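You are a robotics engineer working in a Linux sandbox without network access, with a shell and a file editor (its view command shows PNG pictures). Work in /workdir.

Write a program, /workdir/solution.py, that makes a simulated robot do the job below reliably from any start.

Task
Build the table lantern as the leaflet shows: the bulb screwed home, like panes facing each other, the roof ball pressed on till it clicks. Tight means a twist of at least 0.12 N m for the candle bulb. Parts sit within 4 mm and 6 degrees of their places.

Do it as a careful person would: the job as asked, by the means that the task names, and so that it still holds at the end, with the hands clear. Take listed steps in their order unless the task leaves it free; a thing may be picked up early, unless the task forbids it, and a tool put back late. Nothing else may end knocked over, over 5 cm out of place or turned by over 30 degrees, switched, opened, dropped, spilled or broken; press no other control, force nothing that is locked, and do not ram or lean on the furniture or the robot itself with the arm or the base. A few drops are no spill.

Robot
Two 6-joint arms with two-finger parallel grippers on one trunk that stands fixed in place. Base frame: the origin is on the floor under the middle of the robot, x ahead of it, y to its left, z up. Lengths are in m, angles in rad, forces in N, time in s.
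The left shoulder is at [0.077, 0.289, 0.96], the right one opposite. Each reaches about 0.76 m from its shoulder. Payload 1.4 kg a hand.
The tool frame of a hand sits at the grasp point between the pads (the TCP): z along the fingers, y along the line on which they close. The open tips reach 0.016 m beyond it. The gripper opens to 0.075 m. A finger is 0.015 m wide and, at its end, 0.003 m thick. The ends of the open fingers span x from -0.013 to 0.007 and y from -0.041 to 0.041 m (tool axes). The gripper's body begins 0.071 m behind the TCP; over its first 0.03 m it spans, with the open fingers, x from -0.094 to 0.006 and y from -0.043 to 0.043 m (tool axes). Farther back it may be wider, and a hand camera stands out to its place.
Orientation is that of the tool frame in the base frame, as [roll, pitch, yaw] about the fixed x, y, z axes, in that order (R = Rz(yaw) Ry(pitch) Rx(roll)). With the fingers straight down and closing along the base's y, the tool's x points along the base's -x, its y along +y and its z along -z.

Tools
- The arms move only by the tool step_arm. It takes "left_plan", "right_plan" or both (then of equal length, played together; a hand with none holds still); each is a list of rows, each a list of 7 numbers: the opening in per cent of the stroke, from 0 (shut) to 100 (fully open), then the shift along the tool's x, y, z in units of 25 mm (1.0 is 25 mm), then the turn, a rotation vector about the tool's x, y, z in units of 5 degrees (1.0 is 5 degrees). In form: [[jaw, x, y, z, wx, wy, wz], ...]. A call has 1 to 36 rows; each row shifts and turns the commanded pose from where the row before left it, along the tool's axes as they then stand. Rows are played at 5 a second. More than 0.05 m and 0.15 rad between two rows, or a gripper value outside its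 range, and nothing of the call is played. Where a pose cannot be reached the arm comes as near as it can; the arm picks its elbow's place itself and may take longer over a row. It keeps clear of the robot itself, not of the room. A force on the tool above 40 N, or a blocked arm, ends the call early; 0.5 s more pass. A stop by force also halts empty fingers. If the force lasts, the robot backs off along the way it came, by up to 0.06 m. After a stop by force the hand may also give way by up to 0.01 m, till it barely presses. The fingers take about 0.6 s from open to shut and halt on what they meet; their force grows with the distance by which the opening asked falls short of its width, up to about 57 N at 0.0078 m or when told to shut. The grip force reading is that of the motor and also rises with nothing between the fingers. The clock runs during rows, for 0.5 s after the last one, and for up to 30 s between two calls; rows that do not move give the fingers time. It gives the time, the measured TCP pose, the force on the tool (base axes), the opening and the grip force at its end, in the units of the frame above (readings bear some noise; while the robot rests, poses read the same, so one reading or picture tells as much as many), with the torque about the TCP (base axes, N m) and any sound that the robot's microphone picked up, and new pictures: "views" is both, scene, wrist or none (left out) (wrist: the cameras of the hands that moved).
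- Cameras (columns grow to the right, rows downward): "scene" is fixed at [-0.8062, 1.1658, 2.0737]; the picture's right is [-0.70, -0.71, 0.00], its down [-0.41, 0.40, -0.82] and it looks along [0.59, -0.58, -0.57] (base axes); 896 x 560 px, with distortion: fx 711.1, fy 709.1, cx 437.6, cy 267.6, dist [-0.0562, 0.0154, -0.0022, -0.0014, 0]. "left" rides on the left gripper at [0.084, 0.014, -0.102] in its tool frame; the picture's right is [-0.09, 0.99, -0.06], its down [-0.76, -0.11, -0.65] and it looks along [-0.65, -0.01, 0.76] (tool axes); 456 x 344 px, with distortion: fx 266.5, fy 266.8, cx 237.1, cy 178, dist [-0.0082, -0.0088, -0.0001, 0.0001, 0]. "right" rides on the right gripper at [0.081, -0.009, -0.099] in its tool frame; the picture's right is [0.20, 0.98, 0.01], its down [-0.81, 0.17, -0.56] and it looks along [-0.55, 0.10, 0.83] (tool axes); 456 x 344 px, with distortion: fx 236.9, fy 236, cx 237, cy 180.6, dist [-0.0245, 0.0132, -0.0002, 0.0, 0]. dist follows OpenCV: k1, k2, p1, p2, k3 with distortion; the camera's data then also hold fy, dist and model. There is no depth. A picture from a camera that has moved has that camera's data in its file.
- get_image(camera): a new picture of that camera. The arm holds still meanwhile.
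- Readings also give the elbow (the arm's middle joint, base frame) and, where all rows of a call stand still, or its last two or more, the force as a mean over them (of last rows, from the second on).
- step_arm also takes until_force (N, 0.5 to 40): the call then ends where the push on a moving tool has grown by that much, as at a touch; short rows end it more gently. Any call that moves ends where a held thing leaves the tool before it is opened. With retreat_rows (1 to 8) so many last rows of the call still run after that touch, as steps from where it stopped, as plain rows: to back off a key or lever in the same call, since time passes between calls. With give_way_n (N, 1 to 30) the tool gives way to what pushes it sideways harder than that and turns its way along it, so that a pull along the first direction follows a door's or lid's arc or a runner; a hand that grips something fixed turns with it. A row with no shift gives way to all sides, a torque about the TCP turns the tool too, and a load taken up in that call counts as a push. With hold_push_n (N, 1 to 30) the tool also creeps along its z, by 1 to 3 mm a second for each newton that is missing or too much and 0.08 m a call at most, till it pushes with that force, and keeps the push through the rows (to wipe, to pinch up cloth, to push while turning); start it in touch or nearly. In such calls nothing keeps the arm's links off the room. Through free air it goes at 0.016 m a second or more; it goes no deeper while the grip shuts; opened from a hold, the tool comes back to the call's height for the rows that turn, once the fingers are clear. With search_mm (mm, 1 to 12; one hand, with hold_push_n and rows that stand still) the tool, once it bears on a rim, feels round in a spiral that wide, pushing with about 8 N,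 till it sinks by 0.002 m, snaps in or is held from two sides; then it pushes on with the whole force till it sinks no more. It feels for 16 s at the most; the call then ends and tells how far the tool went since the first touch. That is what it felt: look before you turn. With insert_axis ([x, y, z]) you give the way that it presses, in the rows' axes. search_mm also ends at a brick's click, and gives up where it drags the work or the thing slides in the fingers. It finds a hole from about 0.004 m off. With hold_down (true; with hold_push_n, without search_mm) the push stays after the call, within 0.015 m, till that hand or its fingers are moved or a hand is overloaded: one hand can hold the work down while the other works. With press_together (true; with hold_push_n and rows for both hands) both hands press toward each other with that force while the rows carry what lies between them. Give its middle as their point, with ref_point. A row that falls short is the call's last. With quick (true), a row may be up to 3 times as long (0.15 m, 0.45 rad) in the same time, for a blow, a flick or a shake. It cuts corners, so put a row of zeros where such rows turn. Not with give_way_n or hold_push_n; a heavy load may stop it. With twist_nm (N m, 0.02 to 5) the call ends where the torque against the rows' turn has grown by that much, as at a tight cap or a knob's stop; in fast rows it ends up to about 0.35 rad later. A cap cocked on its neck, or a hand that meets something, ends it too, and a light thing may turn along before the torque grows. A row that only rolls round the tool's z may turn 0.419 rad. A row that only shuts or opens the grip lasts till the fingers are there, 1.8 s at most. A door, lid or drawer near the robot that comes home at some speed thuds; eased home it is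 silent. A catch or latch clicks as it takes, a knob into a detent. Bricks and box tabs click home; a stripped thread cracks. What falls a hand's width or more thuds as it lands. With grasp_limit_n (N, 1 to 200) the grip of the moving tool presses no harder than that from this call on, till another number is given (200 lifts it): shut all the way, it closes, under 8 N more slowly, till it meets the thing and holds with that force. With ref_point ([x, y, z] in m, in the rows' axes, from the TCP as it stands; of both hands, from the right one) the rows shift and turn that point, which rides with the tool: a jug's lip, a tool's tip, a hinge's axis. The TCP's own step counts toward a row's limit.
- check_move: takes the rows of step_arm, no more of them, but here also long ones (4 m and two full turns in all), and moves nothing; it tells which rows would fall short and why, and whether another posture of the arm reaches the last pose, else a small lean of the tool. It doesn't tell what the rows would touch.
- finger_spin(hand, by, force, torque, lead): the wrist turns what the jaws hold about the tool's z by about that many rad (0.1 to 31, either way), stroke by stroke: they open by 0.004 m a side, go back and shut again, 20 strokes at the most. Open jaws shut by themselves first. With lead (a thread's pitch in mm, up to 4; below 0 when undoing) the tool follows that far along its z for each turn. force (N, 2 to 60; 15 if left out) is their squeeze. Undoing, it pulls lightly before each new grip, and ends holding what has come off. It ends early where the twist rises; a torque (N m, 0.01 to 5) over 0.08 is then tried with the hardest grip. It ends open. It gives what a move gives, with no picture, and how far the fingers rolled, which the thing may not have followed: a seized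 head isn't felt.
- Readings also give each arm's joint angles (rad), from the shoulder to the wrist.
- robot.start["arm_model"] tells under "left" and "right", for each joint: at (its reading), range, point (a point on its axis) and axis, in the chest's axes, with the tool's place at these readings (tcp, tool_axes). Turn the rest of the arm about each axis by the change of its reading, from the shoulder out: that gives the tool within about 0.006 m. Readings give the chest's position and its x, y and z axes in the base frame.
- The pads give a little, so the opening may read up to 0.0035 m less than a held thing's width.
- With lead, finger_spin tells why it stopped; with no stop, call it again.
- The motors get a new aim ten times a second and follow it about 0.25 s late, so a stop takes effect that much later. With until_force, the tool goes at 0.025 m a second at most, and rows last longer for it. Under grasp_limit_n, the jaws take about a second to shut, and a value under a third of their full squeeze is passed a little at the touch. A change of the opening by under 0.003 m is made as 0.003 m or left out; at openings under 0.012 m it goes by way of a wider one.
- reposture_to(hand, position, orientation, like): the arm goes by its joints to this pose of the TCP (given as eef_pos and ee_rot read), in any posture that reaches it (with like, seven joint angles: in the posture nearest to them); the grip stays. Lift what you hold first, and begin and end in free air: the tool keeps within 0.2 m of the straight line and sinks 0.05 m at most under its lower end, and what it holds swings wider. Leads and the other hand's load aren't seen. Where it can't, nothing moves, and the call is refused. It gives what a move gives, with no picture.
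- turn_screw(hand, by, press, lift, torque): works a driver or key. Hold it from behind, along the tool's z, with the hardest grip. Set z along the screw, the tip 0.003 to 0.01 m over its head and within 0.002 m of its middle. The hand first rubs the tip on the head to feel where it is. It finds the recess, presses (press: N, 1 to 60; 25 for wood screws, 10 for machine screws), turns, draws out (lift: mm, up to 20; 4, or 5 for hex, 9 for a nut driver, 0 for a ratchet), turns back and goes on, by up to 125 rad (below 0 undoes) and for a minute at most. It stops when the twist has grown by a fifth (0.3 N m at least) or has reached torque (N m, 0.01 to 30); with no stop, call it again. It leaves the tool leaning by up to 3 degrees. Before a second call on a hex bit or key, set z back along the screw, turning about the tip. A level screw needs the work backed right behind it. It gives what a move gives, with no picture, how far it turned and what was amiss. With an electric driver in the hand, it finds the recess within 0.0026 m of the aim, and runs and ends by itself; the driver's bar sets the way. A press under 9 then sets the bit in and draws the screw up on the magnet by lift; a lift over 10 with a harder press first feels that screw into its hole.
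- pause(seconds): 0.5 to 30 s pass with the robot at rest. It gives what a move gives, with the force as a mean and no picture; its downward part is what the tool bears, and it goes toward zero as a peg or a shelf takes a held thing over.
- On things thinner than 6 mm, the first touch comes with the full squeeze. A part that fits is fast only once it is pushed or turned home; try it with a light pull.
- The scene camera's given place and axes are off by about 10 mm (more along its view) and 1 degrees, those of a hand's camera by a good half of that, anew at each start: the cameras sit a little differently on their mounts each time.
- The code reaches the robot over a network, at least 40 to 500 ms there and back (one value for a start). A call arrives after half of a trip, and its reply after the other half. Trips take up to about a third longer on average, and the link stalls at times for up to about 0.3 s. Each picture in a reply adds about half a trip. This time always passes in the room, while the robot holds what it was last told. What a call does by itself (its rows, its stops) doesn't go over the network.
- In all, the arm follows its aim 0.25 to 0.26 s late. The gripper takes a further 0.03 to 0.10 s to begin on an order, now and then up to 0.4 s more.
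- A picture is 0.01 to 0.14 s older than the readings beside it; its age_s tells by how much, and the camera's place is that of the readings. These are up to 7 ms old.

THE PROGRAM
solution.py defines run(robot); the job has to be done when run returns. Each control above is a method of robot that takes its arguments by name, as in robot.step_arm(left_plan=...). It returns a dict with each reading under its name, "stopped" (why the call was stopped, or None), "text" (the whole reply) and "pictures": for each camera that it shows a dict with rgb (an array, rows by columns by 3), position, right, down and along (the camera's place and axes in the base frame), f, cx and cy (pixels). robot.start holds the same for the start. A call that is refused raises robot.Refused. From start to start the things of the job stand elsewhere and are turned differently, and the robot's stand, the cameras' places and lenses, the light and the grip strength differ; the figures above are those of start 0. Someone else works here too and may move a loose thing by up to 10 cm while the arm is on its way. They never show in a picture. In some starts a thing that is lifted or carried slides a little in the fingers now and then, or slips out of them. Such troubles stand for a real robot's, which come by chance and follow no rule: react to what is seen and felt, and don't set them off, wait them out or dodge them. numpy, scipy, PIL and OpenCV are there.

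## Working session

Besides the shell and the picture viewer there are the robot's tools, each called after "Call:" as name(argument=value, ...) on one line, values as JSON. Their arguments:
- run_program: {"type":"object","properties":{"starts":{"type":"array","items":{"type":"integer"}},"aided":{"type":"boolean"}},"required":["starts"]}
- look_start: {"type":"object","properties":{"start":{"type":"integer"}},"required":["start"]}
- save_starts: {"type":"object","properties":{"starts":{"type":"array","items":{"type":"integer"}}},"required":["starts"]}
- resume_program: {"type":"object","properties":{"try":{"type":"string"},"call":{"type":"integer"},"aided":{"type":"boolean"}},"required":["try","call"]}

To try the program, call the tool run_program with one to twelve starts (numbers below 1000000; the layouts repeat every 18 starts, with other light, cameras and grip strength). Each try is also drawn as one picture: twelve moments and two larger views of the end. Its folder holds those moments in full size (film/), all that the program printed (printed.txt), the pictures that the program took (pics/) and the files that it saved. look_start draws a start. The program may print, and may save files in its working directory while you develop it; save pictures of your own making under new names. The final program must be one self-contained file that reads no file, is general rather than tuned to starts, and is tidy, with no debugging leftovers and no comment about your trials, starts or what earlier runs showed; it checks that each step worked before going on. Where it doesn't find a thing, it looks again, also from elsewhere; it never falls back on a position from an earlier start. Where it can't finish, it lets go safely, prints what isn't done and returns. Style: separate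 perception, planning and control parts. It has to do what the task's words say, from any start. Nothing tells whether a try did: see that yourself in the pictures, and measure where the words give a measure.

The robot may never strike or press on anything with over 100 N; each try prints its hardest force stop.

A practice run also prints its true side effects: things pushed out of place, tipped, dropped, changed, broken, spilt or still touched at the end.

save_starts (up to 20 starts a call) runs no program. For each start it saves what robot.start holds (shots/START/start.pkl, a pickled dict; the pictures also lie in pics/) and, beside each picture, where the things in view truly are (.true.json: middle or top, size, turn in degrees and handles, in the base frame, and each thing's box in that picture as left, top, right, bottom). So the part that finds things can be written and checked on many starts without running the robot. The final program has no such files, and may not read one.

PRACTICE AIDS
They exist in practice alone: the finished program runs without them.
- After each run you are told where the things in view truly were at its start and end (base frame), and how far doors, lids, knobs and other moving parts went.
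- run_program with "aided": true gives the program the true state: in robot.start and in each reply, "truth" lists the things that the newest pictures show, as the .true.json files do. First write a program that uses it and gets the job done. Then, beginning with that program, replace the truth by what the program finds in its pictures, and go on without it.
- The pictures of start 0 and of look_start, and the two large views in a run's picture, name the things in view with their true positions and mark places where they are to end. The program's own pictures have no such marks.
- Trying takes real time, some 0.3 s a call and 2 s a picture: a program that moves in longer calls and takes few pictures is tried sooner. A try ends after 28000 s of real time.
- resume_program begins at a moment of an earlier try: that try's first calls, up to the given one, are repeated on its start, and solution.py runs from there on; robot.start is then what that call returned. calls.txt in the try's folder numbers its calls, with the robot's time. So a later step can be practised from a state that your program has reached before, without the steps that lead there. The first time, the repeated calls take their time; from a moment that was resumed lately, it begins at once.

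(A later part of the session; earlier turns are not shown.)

```bash
cd /workdir && ls -la . src dev && wc -l src/*.py && cat src/00_geometry.py src/10_shapes.py
```

```text
.:
total 104
drwxr-xr-x  8 agent agent  4096 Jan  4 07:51 .
drwxr-xr-x 22 root  root   4096 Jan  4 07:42 ..
drwxr-xr-x  3 agent agent  4096 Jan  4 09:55 dev
drwxr-xr-x  2 agent agent  4096 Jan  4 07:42 pics
drwxr-xr-x 44 agent agent  4096 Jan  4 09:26 runs
drwxr-xr-x 20 agent agent  4096 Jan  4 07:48 shots
-rw-r--r--  1 agent agent 68601 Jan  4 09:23 solution.py
drwxr-xr-x  2 agent agent  4096 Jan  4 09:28 src
drwxr-xr-x  3 agent agent  4096 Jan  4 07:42 start0

dev:
total 6832
drwxr-xr-x 3 agent agent    4096 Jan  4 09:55 .
drwxr-xr-x 8 agent agent    4096 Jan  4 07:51 ..
-rw-r--r-- 1 agent agent  809634 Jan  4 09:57 a.png
-rw-r--r-- 1 agent agent   39220 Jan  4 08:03 b.png
-rw-r--r-- 1 agent agent    1579 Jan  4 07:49 base0.py
-rw-r--r-- 1 agent agent     587 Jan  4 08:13 build.py
-rw-r--r-- 1 agent agent     625 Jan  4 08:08 clut.py
-rw-r--r-- 1 agent agent     941 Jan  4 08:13 e1.py
-rw-r--r-- 1 agent agent    2390 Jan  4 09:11 e10.py
-rw-r--r-- 1 agent agent     965 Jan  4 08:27 e2.py
-rw-r--r-- 1 agent agent     936 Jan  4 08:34 e3.py
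-rw-r--r-- 1 agent agent     435 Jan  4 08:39 e4.py
-rw-r--r-- 1 agent agent    1097 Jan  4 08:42 e5.py
-rw-r--r-- 1 agent agent    1222 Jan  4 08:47 e6.py
-rw-r--r-- 1 agent agent    1349 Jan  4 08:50 e7.py
-rw-r--r-- 1 agent agent    1212 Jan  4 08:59 e8.py
-rw-r--r-- 1 agent agent    1721 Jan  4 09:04 e9.py
-rw-r--r-- 1 agent agent   20484 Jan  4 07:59 err.pkl
-rw-r--r-- 1 agent agent    2219 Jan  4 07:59 err.py
-rw-r--r-- 1 agent agent    1454 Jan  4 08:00 err2.py
-rw-r--r-- 1 agent agent    1542 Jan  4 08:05 fing.py
-rw-r--r-- 1 agent agent    1074 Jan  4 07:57 fit1.py
-rw-r--r-- 1 agent agent    2809 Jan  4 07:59 fit2.py
-rw-r--r-- 1 agent agent    1393 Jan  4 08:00 fr.py
-rw-r--r-- 1 agent agent     842 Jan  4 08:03 fr2.py
-rw-r--r-- 1 agent agent    3467 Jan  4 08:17 hooks.py
-rw-r--r-- 1 agent agent    8360 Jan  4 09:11 job0.py
-rw-r--r-- 1 agent agent    1385 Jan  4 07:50 k.py
-rw-r--r-- 1 agent agent    3959 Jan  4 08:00 kin0.py
-rw-r--r-- 1 agent agent     489 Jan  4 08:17 kp.py
-rw-r--r-- 1 agent agent    1449 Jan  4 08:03 lay.py
-rw-r--r-- 1 agent agent     920 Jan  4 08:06 lib.py
-rwxr-xr-x 1 agent agent      88 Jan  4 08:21 log.sh
-rw-r--r-- 1 agent agent 2900028 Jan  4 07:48 m0.png
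-rw-r--r-- 1 agent agent 2967519 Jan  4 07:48 m1.png
-rw-r--r-- 1 agent agent    1646 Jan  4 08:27 mock.py
-rw-r--r-- 1 agent agent     840 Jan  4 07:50 mont.py
-rw-r--r-- 1 agent agent     635 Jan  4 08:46 mv.py
-rw-r--r-- 1 agent agent    1096 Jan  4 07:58 o1.txt
-rw-r--r-- 1 agent agent    1133 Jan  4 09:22 plot.py
-rw-r--r-- 1 agent agent    2165 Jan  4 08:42 prof.py
-rw-r--r-- 1 agent agent     539 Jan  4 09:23 s1.py
-rw-r--r-- 1 agent agent    1120 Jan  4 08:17 show.py
-rw-r--r-- 1 agent agent     771 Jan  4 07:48 summ.py
-rw-r--r-- 1 agent agent     916 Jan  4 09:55 sv.py
-rw-r--r-- 1 agent agent     985 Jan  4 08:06 t1.py
-rw-r--r-- 1 agent agent     887 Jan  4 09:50 t10.py
-rw-r--r-- 1 agent agent    1225 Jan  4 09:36 t11.py
-rw-r--r-- 1 agent agent     994 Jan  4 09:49 t12.py
-rw-r--r-- 1 agent agent     480 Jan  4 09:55 t13.py
-rw-r--r-- 1 agent agent    1875 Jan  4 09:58 t14.py
-rw-r--r-- 1 agent agent     955 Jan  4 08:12 t2.py
-rw-r--r-- 1 agent agent     943 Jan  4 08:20 t3.py
-rw-r--r-- 1 agent agent     538 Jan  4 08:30 t4.py
-rw-r--r-- 1 agent agent     471 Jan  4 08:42 t5.py
-rw-r--r-- 1 agent agent     415 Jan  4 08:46 t6.py
-rw-r--r-- 1 agent agent     519 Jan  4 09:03 t7.py
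-rw-r--r-- 1 agent agent     238 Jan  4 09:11 t8.py
-rw-r--r-- 1 agent agent    1202 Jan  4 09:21 t9.py
-rw-r--r-- 1 agent agent   10566 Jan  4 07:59 vis0.py
drwxr-xr-x 2 agent agent    4096 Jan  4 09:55 worlds

src:
total 92
drwxr-xr-x 2 agent agent  4096 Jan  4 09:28 .
drwxr-xr-x 8 agent agent  4096 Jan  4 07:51 ..
-rw-r--r-- 1 agent agent  7320 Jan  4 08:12 00_geometry.py
-rw-r--r-- 1 agent agent 11138 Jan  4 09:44 10_shapes.py
-rw-r--r-- 1 agent agent 20526 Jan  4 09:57 20_perception.py
-rw-r--r-- 1 agent agent 12751 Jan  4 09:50 25_search.py
-rw-r--r-- 1 agent agent 13460 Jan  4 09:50 30_planning.py
-rw-r--r-- 1 agent agent  5154 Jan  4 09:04 40_control.py
  190 src/00_geometry.py
  222 src/10_shapes.py
  420 src/20_perception.py
  240 src/25_search.py
  266 src/30_planning.py
  104 src/40_control.py
 1442 total
"""Builds the table lantern with two arms, guided by the hand cameras.

The file has five parts: geometry, part shapes, perception, planning and control; the job itself
comes last. Perception fits edge models of the parts to the pictures and keeps one joint estimate
of the parts' poses, the kit's size and the errors of the arms' own readings.
"""
import functools
import itertools
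from collections import namedtuple

import cv2
import numpy as np
from numpy.linalg import norm
from scipy.spatial import ConvexHull, cKDTree
from scipy.spatial.transform import Rotation

MM = 1e-3
DEG = np.pi / 180
QUARTER = np.pi / 2
SIDES = ("left", "right")
UP = np.array([0.0, 0.0, 1.0])


class Setback(Exception):
    """A step did not work out; the message says what was seen."""


def other_side(side):
    return SIDES[side == "left"]


# ==================================================================================================
# Geometry. Poses are 4 x 4 matrices; most functions also take stacks of them.
# ==================================================================================================

def shift(x=0.0, y=0.0, z=0.0):
    x, y, z = np.broadcast_arrays(x, y, z)
    pose = np.tile(np.eye(4), x.shape + (1, 1))
    pose[..., :3, 3] = np.stack([x, y, z], -1)
    return pose


def turn(axis, angle):
    """Rotation about the axis named "x", "y" or "z"."""
    i, j = {"x": (1, 2), "y": (2, 0), "z": (0, 1)}[axis]
    pose = np.tile(np.eye(4), np.shape(angle) + (1, 1))
    pose[..., i, i] = pose[..., j, j] = np.cos(angle)
    pose[..., j, i] = np.sin(angle)
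    pose[..., i, j] = -np.sin(angle)
    return pose


def make_pose(rotation, position):
    pose = shift(*position)
    pose[:3, :3] = Rotation.from_matrix(rotation).as_matrix()
    return pose


def invert(pose):
    return np.linalg.inv(pose)


def apply(pose, points):
    """Points (n x 3) carried by a pose, or by each pose of a stack."""
    return np.asarray(points) @ np.swapaxes(pose[..., :3, :3], -1, -2) + pose[..., None, :3, 3]


def to_local(pose, point):
    return (point - pose[:3, 3]) @ pose[:3, :3]


def from_vector(vector):
    pose = shift(*vector[:3])
    pose[:3, :3] = cv2.Rodrigues(np.array(vector[3:], float))[0]
    return pose


def to_vector(pose):
    return np.r_[pose[:3, 3], Rotation.from_matrix(pose[:3, :3]).as_rotvec()]


def adjoint(pose):
    """Maps a small motion in a pose's own axes to the same motion about the base's origin."""
    rotation, (x, y, z) = pose[:3, :3], pose[:3, 3]
    matrix = np.zeros((6, 6))
    matrix[:3, :3] = matrix[3:, 3:] = rotation
    matrix[:3, 3:] = np.array([[0, -z, y], [z, 0, -x], [-y, x, 0]]) @ rotation
    return matrix


def unit(vectors):
    return vectors / (norm(vectors, axis=-1, keepdims=True) + 1e-12)


def yaw_of(pose):
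    return np.arctan2(pose[..., 1, 0], pose[..., 0, 0])


def lean_of(pose):
    return np.arccos(np.clip(pose[..., 2, 2], -1, 1))


def wrap(angle, period=2 * np.pi):
    return (angle + period / 2) % period - period / 2


def grid(*axes):
    """All combinations of the given values, as one flat array for each argument."""
    return [values.ravel() for values in np.meshgrid(*axes, indexing="ij")]


def attitude(heading, tilt):
    """Tool orientation: the fingers lean by tilt from straight down toward the heading."""
    return turn("z", heading) @ turn("y", np.pi - np.asarray(tilt))


def straight(start, goal, step, turn_step):
    """Evenly spaced poses from just after start up to goal."""
    motion = to_vector(invert(start) @ goal)
    count = int(max(norm(motion[:3]) / step, norm(motion[3:]) / turn_step)) + 1
    return np.array([start @ from_vector(motion * (i + 1) / count) for i in range(count)])


class Kinematics:
    """One arm as its readings describe it: a yaw joint, three pitch joints, a yaw and a roll."""

    SQUARE = np.array([0, 0, QUARTER, 0, QUARTER, 0])

    def __init__(self, model, chest):
        moving = [i for i, axis in enumerate(model["axis"]) if any(axis)]
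        self.low, self.high = np.array(model["range"])[moving].T
        pose, points, axes = shift(*chest), [], []
        for i, angle in zip(moving, self.SQUARE):
            point, axis = np.array(model["point"][i]), unit(np.array(model["axis"][i]))
            points.append(apply(pose, [point])[0])
            axes.append(pose[:3, :3] @ axis)
            swing = from_vector(np.r_[0, 0, 0, axis * (angle - model["at"][i])])
            pose = pose @ shift(*point) @ swing @ shift(*-point)
        wrist = np.array([points[4][0], points[0][1], points[3][2]])
        self.signs = np.round(np.sum(axes, 1))
        self.base = np.r_[points[0][:2], points[1][2]]
        self.links = np.diff([np.zeros(3), self.base, *points[1:4], wrist, wrist], axis=0)
        self.links[1:, 1] = 0
        self.tool = shift(*(apply(pose, [model["tcp"]])[0] - wrist)) @ turn("y", QUARTER)

    def frames(self, joints):
        """The frames of the six joints and of the tool."""
        angles = (joints - self.SQUARE) * self.signs
        frames = [np.eye(4)]
        for i, axis in enumerate("zyyyzx"):
            frames.append(frames[-1] @ shift(*self.links[i]) @ turn(axis, angles[..., i]))
        return frames[1:] + [frames[-1] @ self.tool]

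    def forward(self, joints):
        return self.frames(joints)[-1]

    def screws(self, joints):
        """Column by column, the motion about the base's origin that each joint causes."""
        frames = np.array(self.frames(joints)[:6])
        axes = frames[range(6), :3, [2, 1, 1, 1, 2, 0]] * self.signs[:, None]
        return np.c_[np.cross(frames[:, :3, 3], axes), axes].T

    def jacobian(self, joints, point):
        return adjoint(shift(*-point)) @ self.screws(joints)

    def inverse(self, pose):
        """Joint angles with the elbow up; NaN where the pose is too far away."""
        wrist = pose @ invert(self.tool)
        x, y, z = np.moveaxis(wrist[..., :3, 3] - self.base, -1, 0)
        yaw = np.arctan2(y, x)
        hand = turn("z", -yaw) @ wrist
        pitch = np.arctan2(-hand[..., 2, 0], hand[..., 0, 0])
        swing = np.arcsin(np.clip(hand[..., 1, 0], -1, 1))
        roll = np.arctan2(-hand[..., 1, 2], hand[..., 1, 1])
        out = np.hypot(x, y) - self.links[1, 0] - self.links[4, 0] * np.cos(pitch)
        up = z + self.links[4, 0] * np.sin(pitch)
        upper, fore = norm(self.links[2]), norm(self.links[3])
        cosine = (out ** 2 + up ** 2 - upper ** 2 - fore ** 2) / (2 * upper * fore)
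        bend = np.arccos(np.where(abs(cosine) < 1, cosine, np.nan))
        shoulder = np.arctan2(out, up) - np.arctan2(fore * np.sin(bend), upper + fore * cosine)
        elbow = bend - np.arctan2(self.links[3, 0], self.links[3, 2])
        angles = np.stack([yaw, shoulder, elbow, pitch - shoulder - elbow, swing, roll], -1)
        return angles * self.signs + self.SQUARE

    def room(self, joints):
        """The angle left to the nearest joint limit or to a stretched elbow; below 0 if none."""
        stretched = np.arctan2(self.links[3, 2], self.links[3, 0]) + 0.15
        low = np.maximum(self.low, [-np.inf, -np.inf, stretched, -np.inf, 0.3, -np.inf])
        high = np.minimum(self.high, [np.inf, np.inf, 2.75, np.inf, np.pi - 0.3, np.inf])
        return np.nan_to_num(np.minimum(joints - low, high - joints).min(-1), nan=-1.0)


# ==================================================================================================
# Shapes. The kit's measures are in mm at its nominal size; its true size is found by perception.
# ==================================================================================================

CORNERS = np.array([[1, 1], [-1, 1], [-1, -1], [1, -1]])
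PLINTH_HALF, PLINTH_TOP, HOLDER_TOP, POST_SPAN = 74, 32, 60, 52
POST_HALF, POST_BODY, POST_LENGTH, POST_SEAT = 10, 135, 146, 14
PANE_HALF, PANE_HEIGHT = 46.25, 116.5
FRAME_HALF, FRAME_INNER, FRAME_HEIGHT = 68, 40.3, 13
ROOF_HALF, ROOF_EAVE, VENT_HALF, VENT_FOOT, VENT_TOP, PIN_TOP = 61.3, 7, 15, 37.5, 53, 62
BULB_RADIUS, BULB_MIDDLE, BULB_LENGTH = 17.3, 55, 88
BALL_RADIUS, BALL_MIDDLE, COLLAR_RADIUS = 9.9, 18, 8.8
GROOVE_HALF, GROOVE_FLOOR, RACK_TOP = 2.35, 5, 24
ROUND_KINDS = ("bulb", "ball")

QUARTER_TURNS = turn("z", np.arange(4) * QUARTER)
BULB_SLOT = shift(-135, 0, 8)
POST_SLOTS = shift([-72, -24, 24, 72], 0, 6)
PANE_SLOTS = shift([-63, -21, 21, 63], 0, 5) @ turn("z", -QUARTER)
LYING_BALL = shift(z=9.7) @ turn("y", 86.5 * DEG) @ shift(z=-14.5)


def thinned(rows, spacing):
    """Keeps the first of the rows that begin with nearly the same point."""
    keys = np.round(rows[:, :3] / spacing) @ (1, 1e3, 1e6)
    return rows[np.sort(np.unique(keys, return_index=True)[1])]


class Shape:
    """The edges that a picture shows of a rigid thing, and convex solids that fill it."""

    def __init__(self):
        self.edges = np.zeros((0, 13))      # point, step along the edge, two face normals, weight
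        self.rings = np.zeros((0, 4))       # radius, height, outward and upward part of the normal
        self.solids = []                    # face planes
        self.corners = []                   # the solids' vertices

    def edge(self, start, end, normal, other_normal, weight=1.0):
        span = np.subtract(end, start)
        count = max(2, int(norm(span) / 4))
        points = start + np.outer((np.arange(count) + 0.75) / (count + 0.5), span)
        rest = np.tile(np.r_[span / count, normal, other_normal, weight], (count, 1))
        if weight:
            self.edges = np.r_[self.edges, np.c_[points, rest]]
        return self

    def solid(self, vertices):
        planes = ConvexHull(vertices).equations
        self.solids.append(planes[np.unique(planes.round(3), axis=0, return_index=True)[1]])
        self.corners.append(np.array(vertices, float))
        return self

    def block(self, xs, ys, zs):
        return self.solid(list(itertools.product(xs, ys, zs)))

    def prism(self, half, bottom, top, top_half=None, middle=(0, 0), weights=(0.4, 1), fill=True):
        """A box or a cut pyramid; weights are those of its lower and upper edges."""
        low = np.c_[CORNERS * half + middle, [bottom] * 4]
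        high = np.c_[CORNERS * (top_half or half) + middle, [top] * 4]
        normals = unit(np.cross(np.roll(low, -1, 0) - low, high - low))
        for i in range(-1, 3):
            self.edge(low[i], low[i + 1], normals[i], -UP, weights[0])
            self.edge(high[i], high[i + 1], normals[i], UP, weights[1])
            self.edge(low[i], high[i], normals[i], normals[i - 1], top - bottom > 8)
        return self.solid(np.r_[low, high]) if fill else self

    def square(self, half, height, middle=(0, 0), weight=1.0):
        points = np.c_[CORNERS * half + middle, [height] * 4]
        for i in range(4):
            self.edge(points[i - 1], points[i], UP, UP, weight)
        return self

    def circle(self, radius, height, middle=(0, 0), facing=1):
        angles, step = np.linspace(0, 2 * np.pi, int(radius) + 6, endpoint=False, retstep=True)
        for angle in angles:
            out, along = turn("z", angle)[:3, :2].T
            point = np.r_[middle, height] + radius * out
            self.edges = np.r_[self.edges, [[*point, *along * radius * step, *UP * facing, *out, 1]]]
        return self

    def lathe(self, profile):
        """A convex body turned about z, from its (radius, height) outline."""
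        profile = np.array(profile, float)
        for start, span in zip(profile, np.diff(profile, axis=0)):
            count = int(norm(span) / 3) + 1
            for i in range(count):
                ring = [*start + span * (i + 0.5) / count, *unit(span[::-1]) * (1, -1)]
                self.rings = np.r_[self.rings, [ring]]
        outline = profile[np.unique(np.linspace(0, len(profile) - 1, 6).astype(int))]
        spokes = turn("z", np.arange(10) * np.pi / 5)
        return self.solid(apply(spokes, np.insert(outline, 1, 0, 1)).reshape(-1, 3))

    def dome(self, radius, middle, top, bottom):
        """The part of an upright spheroid above a height."""
        angles = np.linspace(np.arcsin((bottom - middle) / (top - middle)), 1.55, int(6 * radius))
        return self.lathe(np.c_[radius * np.cos(angles), middle + (top - middle) * np.sin(angles)])

    @functools.lru_cache(maxsize=None)
    def surface(self, spacing):
        """Points all over the solids."""
        points = list(self.corners)
        for corners in self.corners:
            for triangle in corners[ConvexHull(corners).simplices]:
                count = int(2 * np.ptp(triangle, axis=0).max() / spacing) + 2
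                a, b = grid(*[np.linspace(0, 1, count)] * 2)
                points.append((np.c_[a, b, 1 - a - b] @ triangle)[a + b <= 1])
        return thinned(np.concatenate(points), spacing)

    def outline(self, eye):
        """Points, steps and weights of the edges that face an eye at this point."""
        view = unit(eye - self.edges[:, :3])
        facing = np.maximum((view * self.edges[:, 6:9]).sum(1), (view * self.edges[:, 9:12]).sum(1))
        rows = [self.edges[facing > 0.05][:, [0, 1, 2, 3, 4, 5, 12]]]
        radius, height, out, up = self.rings.T
        cosine = (out * radius + up * (height - eye[2])) / (out * norm(eye[:2]) + 1e-9)
        for sign in (1, -1) if len(self.rings) else ():
            angle = np.arctan2(eye[1], eye[0]) + sign * np.arccos(np.clip(cosine, -1, 1))
            spoke = np.c_[np.cos(angle), np.sin(angle)]
            points = np.c_[spoke * radius[:, None], height]
            steps = 2.5 * unit(np.cross(np.c_[spoke * out[:, None], up], points - eye))
            contour = np.c_[points, steps, np.ones(len(points))][abs(cosine) < 1]
            rows.append(thinned(contour, 3))
        rows = np.concatenate(rows)
        return rows[:, :3], rows[:, 3:6], rows[:, 6]

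    def hides(self, points, eye, grown):
        """Which points lie behind the solids, grown by a margin, as seen from the eye."""
        hidden = np.zeros(len(points), bool)
        rays = unit(points - eye)
        for planes, corners in zip(self.solids, self.corners):
            middle = corners.mean(0)
            reach = norm(corners - middle, axis=1).max() + 2 * abs(grown)
            near = np.flatnonzero((rays @ (middle - eye)) ** 2 > norm(middle - eye) ** 2 - reach ** 2)
            at_point = points[near] @ planes[:, :3].T + planes[:, 3] - grown
            at_eye = planes[:, :3] @ eye + planes[:, 3] - grown
            crossing = at_point / (at_point - at_eye + 1e-12)
            enters = np.where(at_point > 0, np.where(at_eye > 0, 2, crossing), 0).max(1)
            leaves = np.where((at_point <= 0) & (at_eye > 0), crossing, 1).min(1)
            hidden[near] |= enters < leaves
        return hidden


def plinth_shape():
    shape = Shape().prism(PLINTH_HALF - 0.3, 0, PLINTH_TOP - 0.35)
    for corner in CORNERS * POST_SPAN:
        shape.square(10.9, PLINTH_TOP - 0.2, corner, 1.5)
    shape.lathe([(15, PLINTH_TOP), (15, HOLDER_TOP)])
    return shape.circle(15, HOLDER_TOP - 0.4).circle(7.3, HOLDER_TOP - 0.4)


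def post_shape(grooved):
    """The grooves run down the faces toward -x and -y."""
    half, top = POST_HALF - 0.15, POST_BODY - 0.2
    shape = Shape().prism(half, 0.2, top, weights=(1.5, 1.5))
    for (out, along), sign in itertools.product((-np.eye(3)[:2], -np.eye(3)[1::-1]), (1, -1)):
        lip = out * half + along * sign * GROOVE_HALF
        root = out * GROOVE_FLOOR + along * sign * GROOVE_HALF
        shape.edge(lip, lip + top * UP, out, out, 0.7 * grooved)
        shape.edge(lip + top * UP, root + top * UP, UP, UP, grooved)
    return shape.lathe([(4, POST_BODY), (4, 141), (2, POST_LENGTH)]).circle(2, POST_LENGTH)


def frame_shape():
    shape = Shape().prism(FRAME_HALF - 0.25, 0.2, FRAME_HEIGHT - 0.2, fill=False)
    shape.square(FRAME_INNER, FRAME_HEIGHT - 0.2).square(FRAME_INNER, 0.2, weight=0.4)
    for sign in (1, -1):
        bar, length = (sign * FRAME_INNER, sign * FRAME_HALF), (-FRAME_HALF, FRAME_HALF)
        shape.block(bar, length, (0, FRAME_HEIGHT)).block(length, bar, (0, FRAME_HEIGHT))
    for corner in CORNERS * POST_SPAN:
        shape.circle(5.05, FRAME_HEIGHT, corner)
    return shape


def roof_shape():
    shape = Shape().prism(ROOF_HALF, ROOF_EAVE - 0.5, ROOF_EAVE + 1.5, weights=(0.7, 0.7))
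    shape.prism(ROOF_HALF, ROOF_EAVE + 1.5, VENT_FOOT, VENT_HALF - 0.2, weights=(0, 0.3))
    shape.prism(VENT_HALF - 0.1, VENT_FOOT, VENT_TOP, weights=(0, 1))
    shape.block((-39, 39), (-39, 39), (0, ROOF_EAVE))
    return shape.lathe([(2.7, VENT_TOP), (2.7, PIN_TOP - 1.5), (1, PIN_TOP)])


def finger_shape(sign):
    """One finger in the tool's axes, with its pad at y = 0."""
    sections = np.array([(16, -7, 1.7), (-11, -28, 6.2), (-42, -60, 18.7), (-54, -88, 23.5),
                         (-72, -94, 24)])
    shape = Shape()
    for pair in zip(sections, sections[1:]):
        shape.solid([(x, y, z) for z, back, thick in pair
                     for x in (5, back) for y in (0, sign * thick)])
    rim = [(5, 0, 16)] + [(5, sign * thick, z) for z, _, thick in sections[:4]]
    for start, end in zip(rim, rim[1:]):
        shape.edge(start, end, (1, 0, 0), (1, 0, 0))
    return shape


SHAPES = {
    "plinth": plinth_shape(),
    "post": post_shape(grooved=True),
    "plain post": post_shape(grooved=False),
    "frame": frame_shape(),
    "roof": roof_shape(),
    "pane": Shape().prism((PANE_HALF, 1.5), 0, PANE_HEIGHT, weights=(1, 1)),
    "bulb": Shape().lathe([(2.5, 0.5), (6.3, 5), (6.3, 19)]).lathe([(8.5, 21), (9, 27)])
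                   .dome(BULB_RADIUS, BULB_MIDDLE, BULB_LENGTH, 28),
    "ball": Shape().lathe([(COLLAR_RADIUS, 0), (COLLAR_RADIUS, 9)]).circle(COLLAR_RADIUS, 0, facing=-1)
                   .dome(BALL_RADIUS, BALL_MIDDLE, BALL_MIDDLE + BALL_RADIUS, 10.5),
    "post rack": Shape().prism((128.7, 19.9), 0, RACK_TOP - 0.5, middle=(-29.2, 0)),
    "pane rack": Shape().prism((77.8, 54.8), 0, RACK_TOP - 0.4),
    "hand": Shape().block((-94, 6), (-43, 43), (-97, -66)).block((-76, -12), (-32, 32), (-200, -97)),
    "camera mount": Shape().block((64, 110), (-30, 30), (-135, -88)).block((0, 64), (-15, 15), (-130, -102)),
    "finger+": finger_shape(1),
    "finger-": finger_shape(-1),
    "camera": Shape(),
    "table": Shape(),
}


def period_of(kind):
    """The least turn on the table after which a thing looks the same."""
    return {"plinth": 1, "frame": 1, "roof": 1, "pane": 2, "pane rack": 2}.get(kind, 4) * QUARTER
```

```bash
cd /workdir && cat src/20_perception.py
```

```text
# ==================================================================================================
# Perception
# ==================================================================================================

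class Picture:
    """A hand camera's picture with the readings that go with it."""

    def __init__(self, side, data, readings):
        self.side, self.readings, self.rgb = side, readings, np.asarray(data["rgb"])
        self.focal = np.array([data["f"], data.get("fy", data["f"])])
        self.centre = np.array([data["cx"], data["cy"]])
        self.distortion = np.array(data.get("dist", np.zeros(5)))
        self.size = np.array(self.rgb.shape[1::-1])
        self.light = cv2.GaussianBlur(((self.rgb + np.float32(6)) / 100) ** 2.2, (0, 0), 0.5)
        self.grain = edge_grain(self.light)

    def project(self, points):
        """Pixels of points in the camera's axes."""
        flat = np.clip(points[..., :2] / np.maximum(points[..., 2:], MM), -1.7, 1.7)
        k1, k2, p1, p2 = self.distortion[:4]
        r2 = (flat ** 2).sum(-1, keepdims=True)
        skew = 2 * flat.prod(-1, keepdims=True) * (p1, p2) + (r2 + 2 * flat ** 2) * (p2, p1)
        return (flat * (1 + k1 * r2 + k2 * r2 ** 2) + skew) * self.focal + self.centre

    def shows(self, points):
        pixels = self.project(points)
        return ((pixels > 4) & (pixels < self.size - 5)).all(-1) & (points[..., 2] > 0.02)

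    def colours(self, points):
        return sample(self.rgb, self.project(points)[None])[0].astype(float)

    def edges_across(self, pixels, normals, reach):
        """Offsets and strengths (0 to 1) of the clearest edges along each normal."""
        offsets = np.arange(-reach - 1.5, reach + 1.6, 0.5)
        line = pixels[:, None] + offsets[:, None] * normals[:, None]
        along = (normals[:, ::-1] * (1, -1))[:, None]
        profile = np.mean([sample(self.light, line + k * along) for k in (-2, -1, 0, 1, 2)], 0)
        slope = norm(profile[:, 3:] - profile[:, :-3], axis=2)
        contrast = (65 * slope / norm(profile[:, 3:] + profile[:, :-3], axis=2) ** 0.67)[:, 1:-1]
        before, here, after = slope[:, :-2], slope[:, 1:-1], slope[:, 2:]
        found = offsets[2:-3] + 0.25 + 0.25 * (before - after) / (before - 2 * here + after - 1e-9)
        peak = (here >= before) & (here > after) & (contrast > 2)
        strength = peak * contrast ** 2 / (contrast ** 2 + 30)
        best = np.argsort(-strength, 1)[:, :4]
        return np.take_along_axis(found * peak, best, 1), np.take_along_axis(strength, best, 1)


def sample(image, pixels):
    return cv2.remap(image, pixels.astype(np.float32), None, cv2.INTER_LINEAR,
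                     borderMode=cv2.BORDER_REPLICATE)


def edge_grain(light):
    """For each pixel the doubled direction of its gradient, of length near 1 on a clear edge."""
    image = np.cbrt(light) * 140
    dx, dy = cv2.Sobel(image, -1, 1, 0) / 8, cv2.Sobel(image, -1, 0, 1) / 8
    power = (dx * dx + dy * dy).sum(2) + 50
    grain = np.dstack([(dx * dx - dy * dy).sum(2) / power, 2 * (dx * dy).sum(2) / power])
    return cv2.GaussianBlur(grain, (0, 0), 1.3)


def doubled(normals):
    x, y = np.moveaxis(normals, -1, 0)
    return np.stack([x * x - y * y, 2 * x * y], -1)


class Body:
    """A rigid thing whose pose is kept relative to a parent: in kit mm on a part, else in m."""

    def __init__(self, kind, parent, local, slots):
        self.kind, self.parent, self.local, self.slots = kind, parent, local, slots
        self.shape = SHAPES[kind]
        self.in_kit = kind not in ("table", "hand", "camera", "finger+", "finger-")
        self.colour, self.lost = None, False

    def chain(self):
        return [self] + (self.parent.chain() if self.parent else [])


class ArmModel:
    """An arm's readings and what is known of their errors: offset, sag and backlash per joint."""

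    SPREAD = np.array([[0.6, 0.8, 0.8, 3.5, 1.5, 1.8],
                       [0.0, 0.6, 0.6, 2.5, 2.0, 2.0],
                       [0.13, 0.05, 0.05, 0.1, 0.13, 0.16]]) * DEG

    def __init__(self, world, side, start):
        self.kinematics = Kinematics(start["arm_model"][side], np.round(start["chest position"], 3))
        self.errors = np.array([np.zeros(6), [0, 1.2, 0.3, 5.5, 2, 2], np.zeros(6)]) * DEG
        self.slots = world.new_slots(self.SPREAD.ravel())
        self.hand = world.add("hand", None, np.eye(4), spread(0.2, 0.2, 0.03, 0.03))
        self.fingers = [world.add(kind, self.hand, np.eye(4), spread(0.1, 0.1, 0.05, 0.05))
                        for kind in ("finger+", "finger-")]
        data = start["pictures"][side]
        camera = make_pose(np.c_[data["right"], data["down"], data["along"]], data["position"])
        tool = make_pose(Rotation.from_euler("xyz", start[side + "_ee_rot"]).as_matrix(),
                         start[side + "_eef_pos"])
        self.camera = world.add("camera", self.hand, invert(tool) @ camera, spread(5, 7, 0.4, 0.4))
        self.side, self.joints, self.levers, self.width = side, np.zeros(6), np.zeros(6), 0.0

    def read(self, reply):
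        """Joint angles, refined by the finer reading of the tool's position, and the opening."""
        joints = np.delete(reply[self.side + "_joint angles"], 2)
        position = self.kinematics.forward(joints)[:3, 3]
        jacobian = self.kinematics.jacobian(joints, position)[:3]
        miss = reply[self.side + "_eef_pos"] - position
        joints += np.linalg.solve(jacobian.T @ jacobian + 0.1 * np.eye(6), jacobian.T @ miss)
        return joints, reply[self.side + "_gripper_width"]

    def levers_at(self, joints):
        middle = apply(self.kinematics.forward(joints), [(-0.04, 0, -0.11)])[0]
        return -self.kinematics.jacobian(joints, middle)[2]

    def true_joints(self):
        return self.joints + self.errors[0] + self.errors[1] * self.levers + self.errors[2]

    def reading_for(self, true_joints):
        levers = self.levers_at(true_joints - self.errors[0])
        return true_joints - self.errors[0] - self.errors[1] * levers - self.errors[2]

    def room(self, true_joints):
        return self.kinematics.room(true_joints - self.errors[0])


def spread(across, up, lean, yaw):
    """Standard deviations of a pose, from mm and degrees."""
    return np.array([across * MM, across * MM, up * MM, lean * DEG, lean * DEG, yaw * DEG])


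Marks = namedtuple("Marks", "body points steps weights")
Match = namedtuple("Match", "share amount")


class World:
    """The joint estimate of all poses, as an iterated Kalman filter over picture edges."""

    def __init__(self, start):
        self.scale = MM
        self.covariance = np.array([[0.05 ** 2]])
        self.bodies, self.cache = [], {}
        self.arms = {side: ArmModel(self, side, start) for side in SIDES}
        self.table = self.add("table", None, shift(z=0.74), spread(0, 12, 0.1, 0))
        self.ground = np.zeros((0, 2))      # points of the table on which the kit was found
        self.readings = {}
        self.take_readings({side: arm.read(start) for side, arm in self.arms.items()})
        self.prior = self.covariance.copy()

    # ---- Book-keeping

    def new_slots(self, deviations):
        count = len(self.covariance)
        self.covariance = np.pad(self.covariance, (0, len(deviations)))
        slots = np.arange(count, len(self.covariance))
        self.covariance[slots, slots] = np.square(deviations)
        self.cache = {}
        return slots

    def add(self, kind, parent, local, deviations):
        self.bodies.append(Body(kind, parent, local, self.new_slots(deviations)))
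        return self.bodies[-1]

    def remove(self, body):
        self.bodies = [other for other in self.bodies if body not in other.chain()]

    def placed(self):
        return [body for body in self.bodies if not any(link.lost for link in body.chain())]

    def note_ground(self, body):
        """Where a thing stands, there is table."""
        corners = apply(self.pose(body), np.concatenate(body.shape.corners) * self.scale)
        points = np.r_[self.ground, corners[:, :2]]
        self.ground = points[ConvexHull(points).vertices]

    def family(self, body):
        return [other for other in self.bodies if body in other.chain()]

    def all(self, kind, parent=None):
        return [body for body in self.bodies if body.kind == kind and parent in (None, body.parent)]

    def one(self, kind):
        return next(iter(self.all(kind)), None)

    def forget(self, slots, deviations):
        self.covariance[slots, :] = self.covariance[:, slots] = 0
        self.covariance[slots, slots] = np.square(deviations)

    def reset_spreads(self, deviations_of):
        """Keeps the estimate but forgets how well it is known."""
        self.covariance = np.pad(self.prior, (0, len(self.covariance) - len(self.prior)))
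        for body in self.bodies:
            if body.in_kit:
                self.forget(body.slots, deviations_of(body))

    def loosen(self, body, deviations, pivot=(0, 0, 0)):
        """Allows for an unseen motion of a body about a point of its own (in m)."""
        lever = adjoint(shift(*pivot)) * deviations
        self.covariance[np.ix_(body.slots, body.slots)] += lever @ lever.T

    def put(self, body, parent, local, deviations):
        body.parent, body.local, body.lost, self.cache = parent, local, False, {}
        self.forget(body.slots, deviations)

    def hand_over(self, body, parent):
        """Lets a body ride on another parent from now on, keeping what is known of its pose."""
        pose, before = self.frame(body)
        body.parent, body.local = parent, invert(self.pose(parent)) @ pose
        body.local[:3, 3] /= self.scale if parent.in_kit else 1
        self.cache = {}
        change = np.eye(len(self.covariance))
        change[body.slots] += adjoint(invert(pose)) @ (before - self.frame(body)[1])
        self.covariance = change @ self.covariance @ change.T

    def take_readings(self, readings):
        for side, (joints, width) in readings.items():
            arm = self.arms[side]
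            moved = np.minimum(abs(joints - arm.joints) / 0.004, 1) ** 2
            kept = np.ones(len(self.covariance))
            kept[arm.slots[12:]] = np.sqrt(1 - moved)
            self.covariance *= np.outer(kept, kept)
            self.covariance[arm.slots[12:], arm.slots[12:]] += moved * arm.SPREAD[2] ** 2
            arm.errors[2] *= abs(joints - arm.joints).max() < 0.3
            if abs(joints - arm.joints).max() > 0.1:
                self.put(arm.hand, None, np.eye(4), spread(0.3, 0.3, 0.03, 0.03))
            for finger, sign in zip(arm.fingers, (1, -1)):
                self.put(finger, arm.hand, shift(y=sign * width / 2), spread(0.3, 0.3, 0.1, 0.1))
            arm.joints, arm.width, arm.levers = joints, width, arm.levers_at(joints)
        self.readings = readings

    def snapshot(self):
        return (self.scale, self.covariance.copy(), [(b, b.parent, b.local, b.lost) for b in self.bodies],
                [arm.errors.copy() for arm in self.arms.values()])

    def restore(self, snapshot):
        self.scale, covariance, places, errors = snapshot
        self.covariance, self.cache = covariance.copy(), {}
        self.bodies = [place[0] for place in places]
        for body, *place in places:
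            body.parent, body.local, body.lost = place
        for arm, error in zip(self.arms.values(), errors):
            arm.errors = error.copy()

    # ---- Poses and their derivatives

    def unit_of(self, body):
        return self.scale if body.in_kit else MM

    def table_height(self, x, y):
        return self.table.local[2, 3] + self.table.local[2, 0] * x + self.table.local[2, 1] * y

    def metric(self, local):
        """A pose in kit mm as a pose in m."""
        pose = local.copy()
        pose[..., :3, 3] *= self.scale
        return pose

    def pose(self, body):
        return self.frame(body)[0]

    def frame(self, body):
        """A body's pose, and its motion about the base's origin for a change of each unknown."""
        if body not in self.cache:
            pose, motion, local = np.eye(4), np.zeros((6, len(self.covariance))), body.local
            if body.parent:
                pose, motion = self.frame(body.parent)
                motion = motion.copy()
                if body.parent.in_kit:
                    local = self.metric(local)
                    motion[:3, 0] += pose[:3, :3] @ local[:3, 3]
            for arm in self.arms.values():
                if body is arm.hand:
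                    pose = arm.kinematics.forward(arm.true_joints())
                    screws = arm.kinematics.screws(arm.true_joints())
                    motion[:, arm.slots] = np.c_[screws, screws * arm.levers, screws]
            motion[:, body.slots] = adjoint(pose @ local)
            self.cache[body] = pose @ local, motion
        return self.cache[body]

    def correct(self, change):
        self.scale *= np.exp(change[0])
        for body in self.bodies:
            body.local = self.moved(body, change[body.slots])
        for arm in self.arms.values():
            arm.errors = arm.errors + change[arm.slots].reshape(3, 6)
        self.cache = {}

    def moved(self, body, vector):
        on_part = body.parent and body.parent.in_kit
        return body.local @ from_vector(np.r_[vector[:3] / (self.scale if on_part else 1), vector[3:]])

    def view_of(self, picture):
        return self.pose(self.arms[picture.side].camera)

    def unhidden(self, eye, points, ignore=()):
        """Which of these points have nothing known in front of them."""
        seen = np.ones(len(points), bool)
        for body in self.placed():
            if body.shape.solids and body not in ignore and seen.any():
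                pose, size = self.pose(body), self.unit_of(body)
                seen[seen] = ~body.shape.hides(to_local(pose, points[seen]) / size,
                                               to_local(pose, eye) / size, -0.7 if body.in_kit else 2)
        return seen

    def visible(self, picture, points, ignore=()):
        view = self.view_of(picture)
        seen = picture.shows(apply(invert(view), points))
        seen[seen] = self.unhidden(view[:3, 3], points[seen], ignore)
        return seen

    def marks(self, picture, bodies):
        """The visible edge points of each body, in its own axes."""
        arm, view = self.arms[picture.side], self.view_of(picture)
        marks = []
        for own in (True, False):
            group = [body for body in bodies if (body in arm.fingers) == own]
            outlines = [body.shape.outline(to_local(self.pose(body), view[:3, 3]) / self.unit_of(body))
                        for body in group]
            points = [apply(self.pose(body), outline[0] * self.unit_of(body))
                      for body, outline in zip(group, outlines)]
            seen = self.visible(picture, np.concatenate(points + [np.zeros((0, 3))]),
                                self.family(arm.hand)[:3] if own else ())
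            for body, outline in zip(group, outlines):
                keep, seen = seen[:len(outline[0])], seen[len(outline[0]):]
                if keep.any():
                    marks.append(Marks(body, *(values[keep] for values in outline)))
        return marks

    def predict(self, picture, marks):
        """Pixels, normals and weights of the marks, and each pixel's change with the unknowns."""
        view, view_motion = self.frame(self.arms[picture.side].camera)
        to_view = invert(view)
        results = []
        for body, points, steps, weights in marks:
            pose, motion = self.frame(body)
            pose, size = to_view @ pose, self.unit_of(body)
            spots = apply(pose, points * size)
            pixels = picture.project(spots)
            along = picture.project(apply(pose, (points + 0.1 * steps) * size)) - pixels
            lens = np.zeros((len(spots), 2, 3))
            lens[:, [0, 1], [0, 1]] = 1
            lens[:, :, 2] = -spots[:, :2] / spots[:, 2:]
            lens *= (picture.focal / spots[:, 2:])[:, :, None]
            per_motion = np.concatenate([lens, np.cross(spots[:, None], lens)], 2)
            slopes = per_motion.reshape(-1, 6) @ (adjoint(to_view) @ (motion - view_motion))
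            slopes[:, 0] += body.in_kit * (lens * (spots - pose[:3, 3])[:, None]).sum(2).ravel()
            results.append((pixels, unit(along[:, ::-1] * (-1, 1)),
                            weights * np.minimum(2 * norm(along, axis=1), 1.5),
                            slopes.reshape(len(spots), 2, -1)))
        return [np.concatenate(values) for values in zip(*results)]

    # ---- Fitting

    def align(self, picture, marks):
        """Searches along the three most uncertain ways in which the marks can move together."""
        pixels, normals, weights, slopes = self.predict(picture, marks)
        every = slice(None, None, len(pixels) // 160 + 1)
        pixels, normals, weights, slopes = pixels[every], normals[every], weights[every], slopes[every]
        across = (slopes * normals[:, :, None]).sum(1)
        variances, ways = np.linalg.eigh(across @ self.covariance @ across.T)
        sizes = np.sqrt(np.maximum(variances[-3:], 1e-9) / len(pixels))
        if len(pixels) < 8 or sizes.max() < 1:
            return np.zeros(len(self.covariance))
        modes = self.covariance @ across.T @ ways[:, -3:] / (sizes * np.sqrt(len(pixels)))
        trials = np.array(grid(*[np.linspace(-3, 3, 2 * int(min(size, 14) * 2) + 1) * (size >= 0.5)
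                                 for size in sizes])).T
        trials = trials[norm(trials, axis=1) < 3.3]
        moves = (slopes @ modes).reshape(-1, 3).T.astype(np.float32)
        wanted = (doubled(normals) * weights[:, None]).ravel() / weights.sum()
        scores = []
        for chunk in np.array_split(trials.astype(np.float32), len(trials) // 4000 + 1):
            spots = (chunk @ moves).reshape(len(chunk), -1, 2) + pixels.astype(np.float32)
            scores.append(cv2.remap(picture.grain, spots, None, cv2.INTER_NEAREST)
                          .reshape(len(chunk), -1) @ wanted)
        return modes @ trials[np.argmax(np.concatenate(scores) - 0.004 * (trials ** 2).sum(1))]

    def fit(self, picture, bodies):
        """Fits bodies to a picture and takes the result into the estimate."""
        marks = self.marks(picture, bodies)
        if not marks:
            return {}
        total = self.align(picture, marks)
        self.correct(total)
        identity = np.eye(len(total))
        for blurs in ((4, 3), (2.5, 2), (1.5, 1), (0.7, 0.6))[0 if total.any() else 2:]:
            if blurs[0] in (4, 1.5) and total.any():
                marks = self.marks(picture, bodies) or marks
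            pixels, normals, weights, slopes = self.predict(picture, marks)
            across = (slopes * normals[:, :, None]).sum(1)
            offsets, strengths = picture.edges_across(pixels, normals, 2 * blurs[0] + 1)
            step = np.zeros(len(total))
            for blur in np.repeat(blurs, 2):
                misses = offsets - (across @ step)[:, None]
                belief = strengths / (1 + (misses / blur) ** 2) ** 2
                chosen = np.arange(len(pixels)), belief.argmax(1)
                weighted = across.T * (weights * belief[chosen] / (0.6 + blur) ** 2)
                information = weighted @ across
                gain = np.linalg.solve(identity + self.covariance @ information, self.covariance)
                step = gain @ (weighted @ offsets[chosen] + information @ total) - total
            self.correct(step)
            total = total + step
        self.covariance = (gain + gain.T) / 2
        hits = weights * ((abs(misses) < 0.9) & (strengths > 0.3)).any(1)
        ends = np.cumsum([len(mark.points) for mark in marks])[:-1]
        return {mark.body: Match(hit.sum() / (weight.sum() + 1e-9), weight.sum())
                for mark, hit, weight in zip(marks, np.split(hits, ends), np.split(weights, ends))}

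    def try_fit(self, picture, bodies, least=0.5):
        """Like fit, but leaves the estimate alone unless enough of the edges are really there."""
        before = self.snapshot()
        matches = self.fit(picture, bodies)
        whole = pooled(matches.values())
        if whole.share < least or whole.amount < 6:
            self.restore(before)
        return matches


def pooled(matches):
    amount = sum(match.amount for match in matches)
    return Match(sum(match.share * match.amount for match in matches) / (amount + 1e-9), amount)
```

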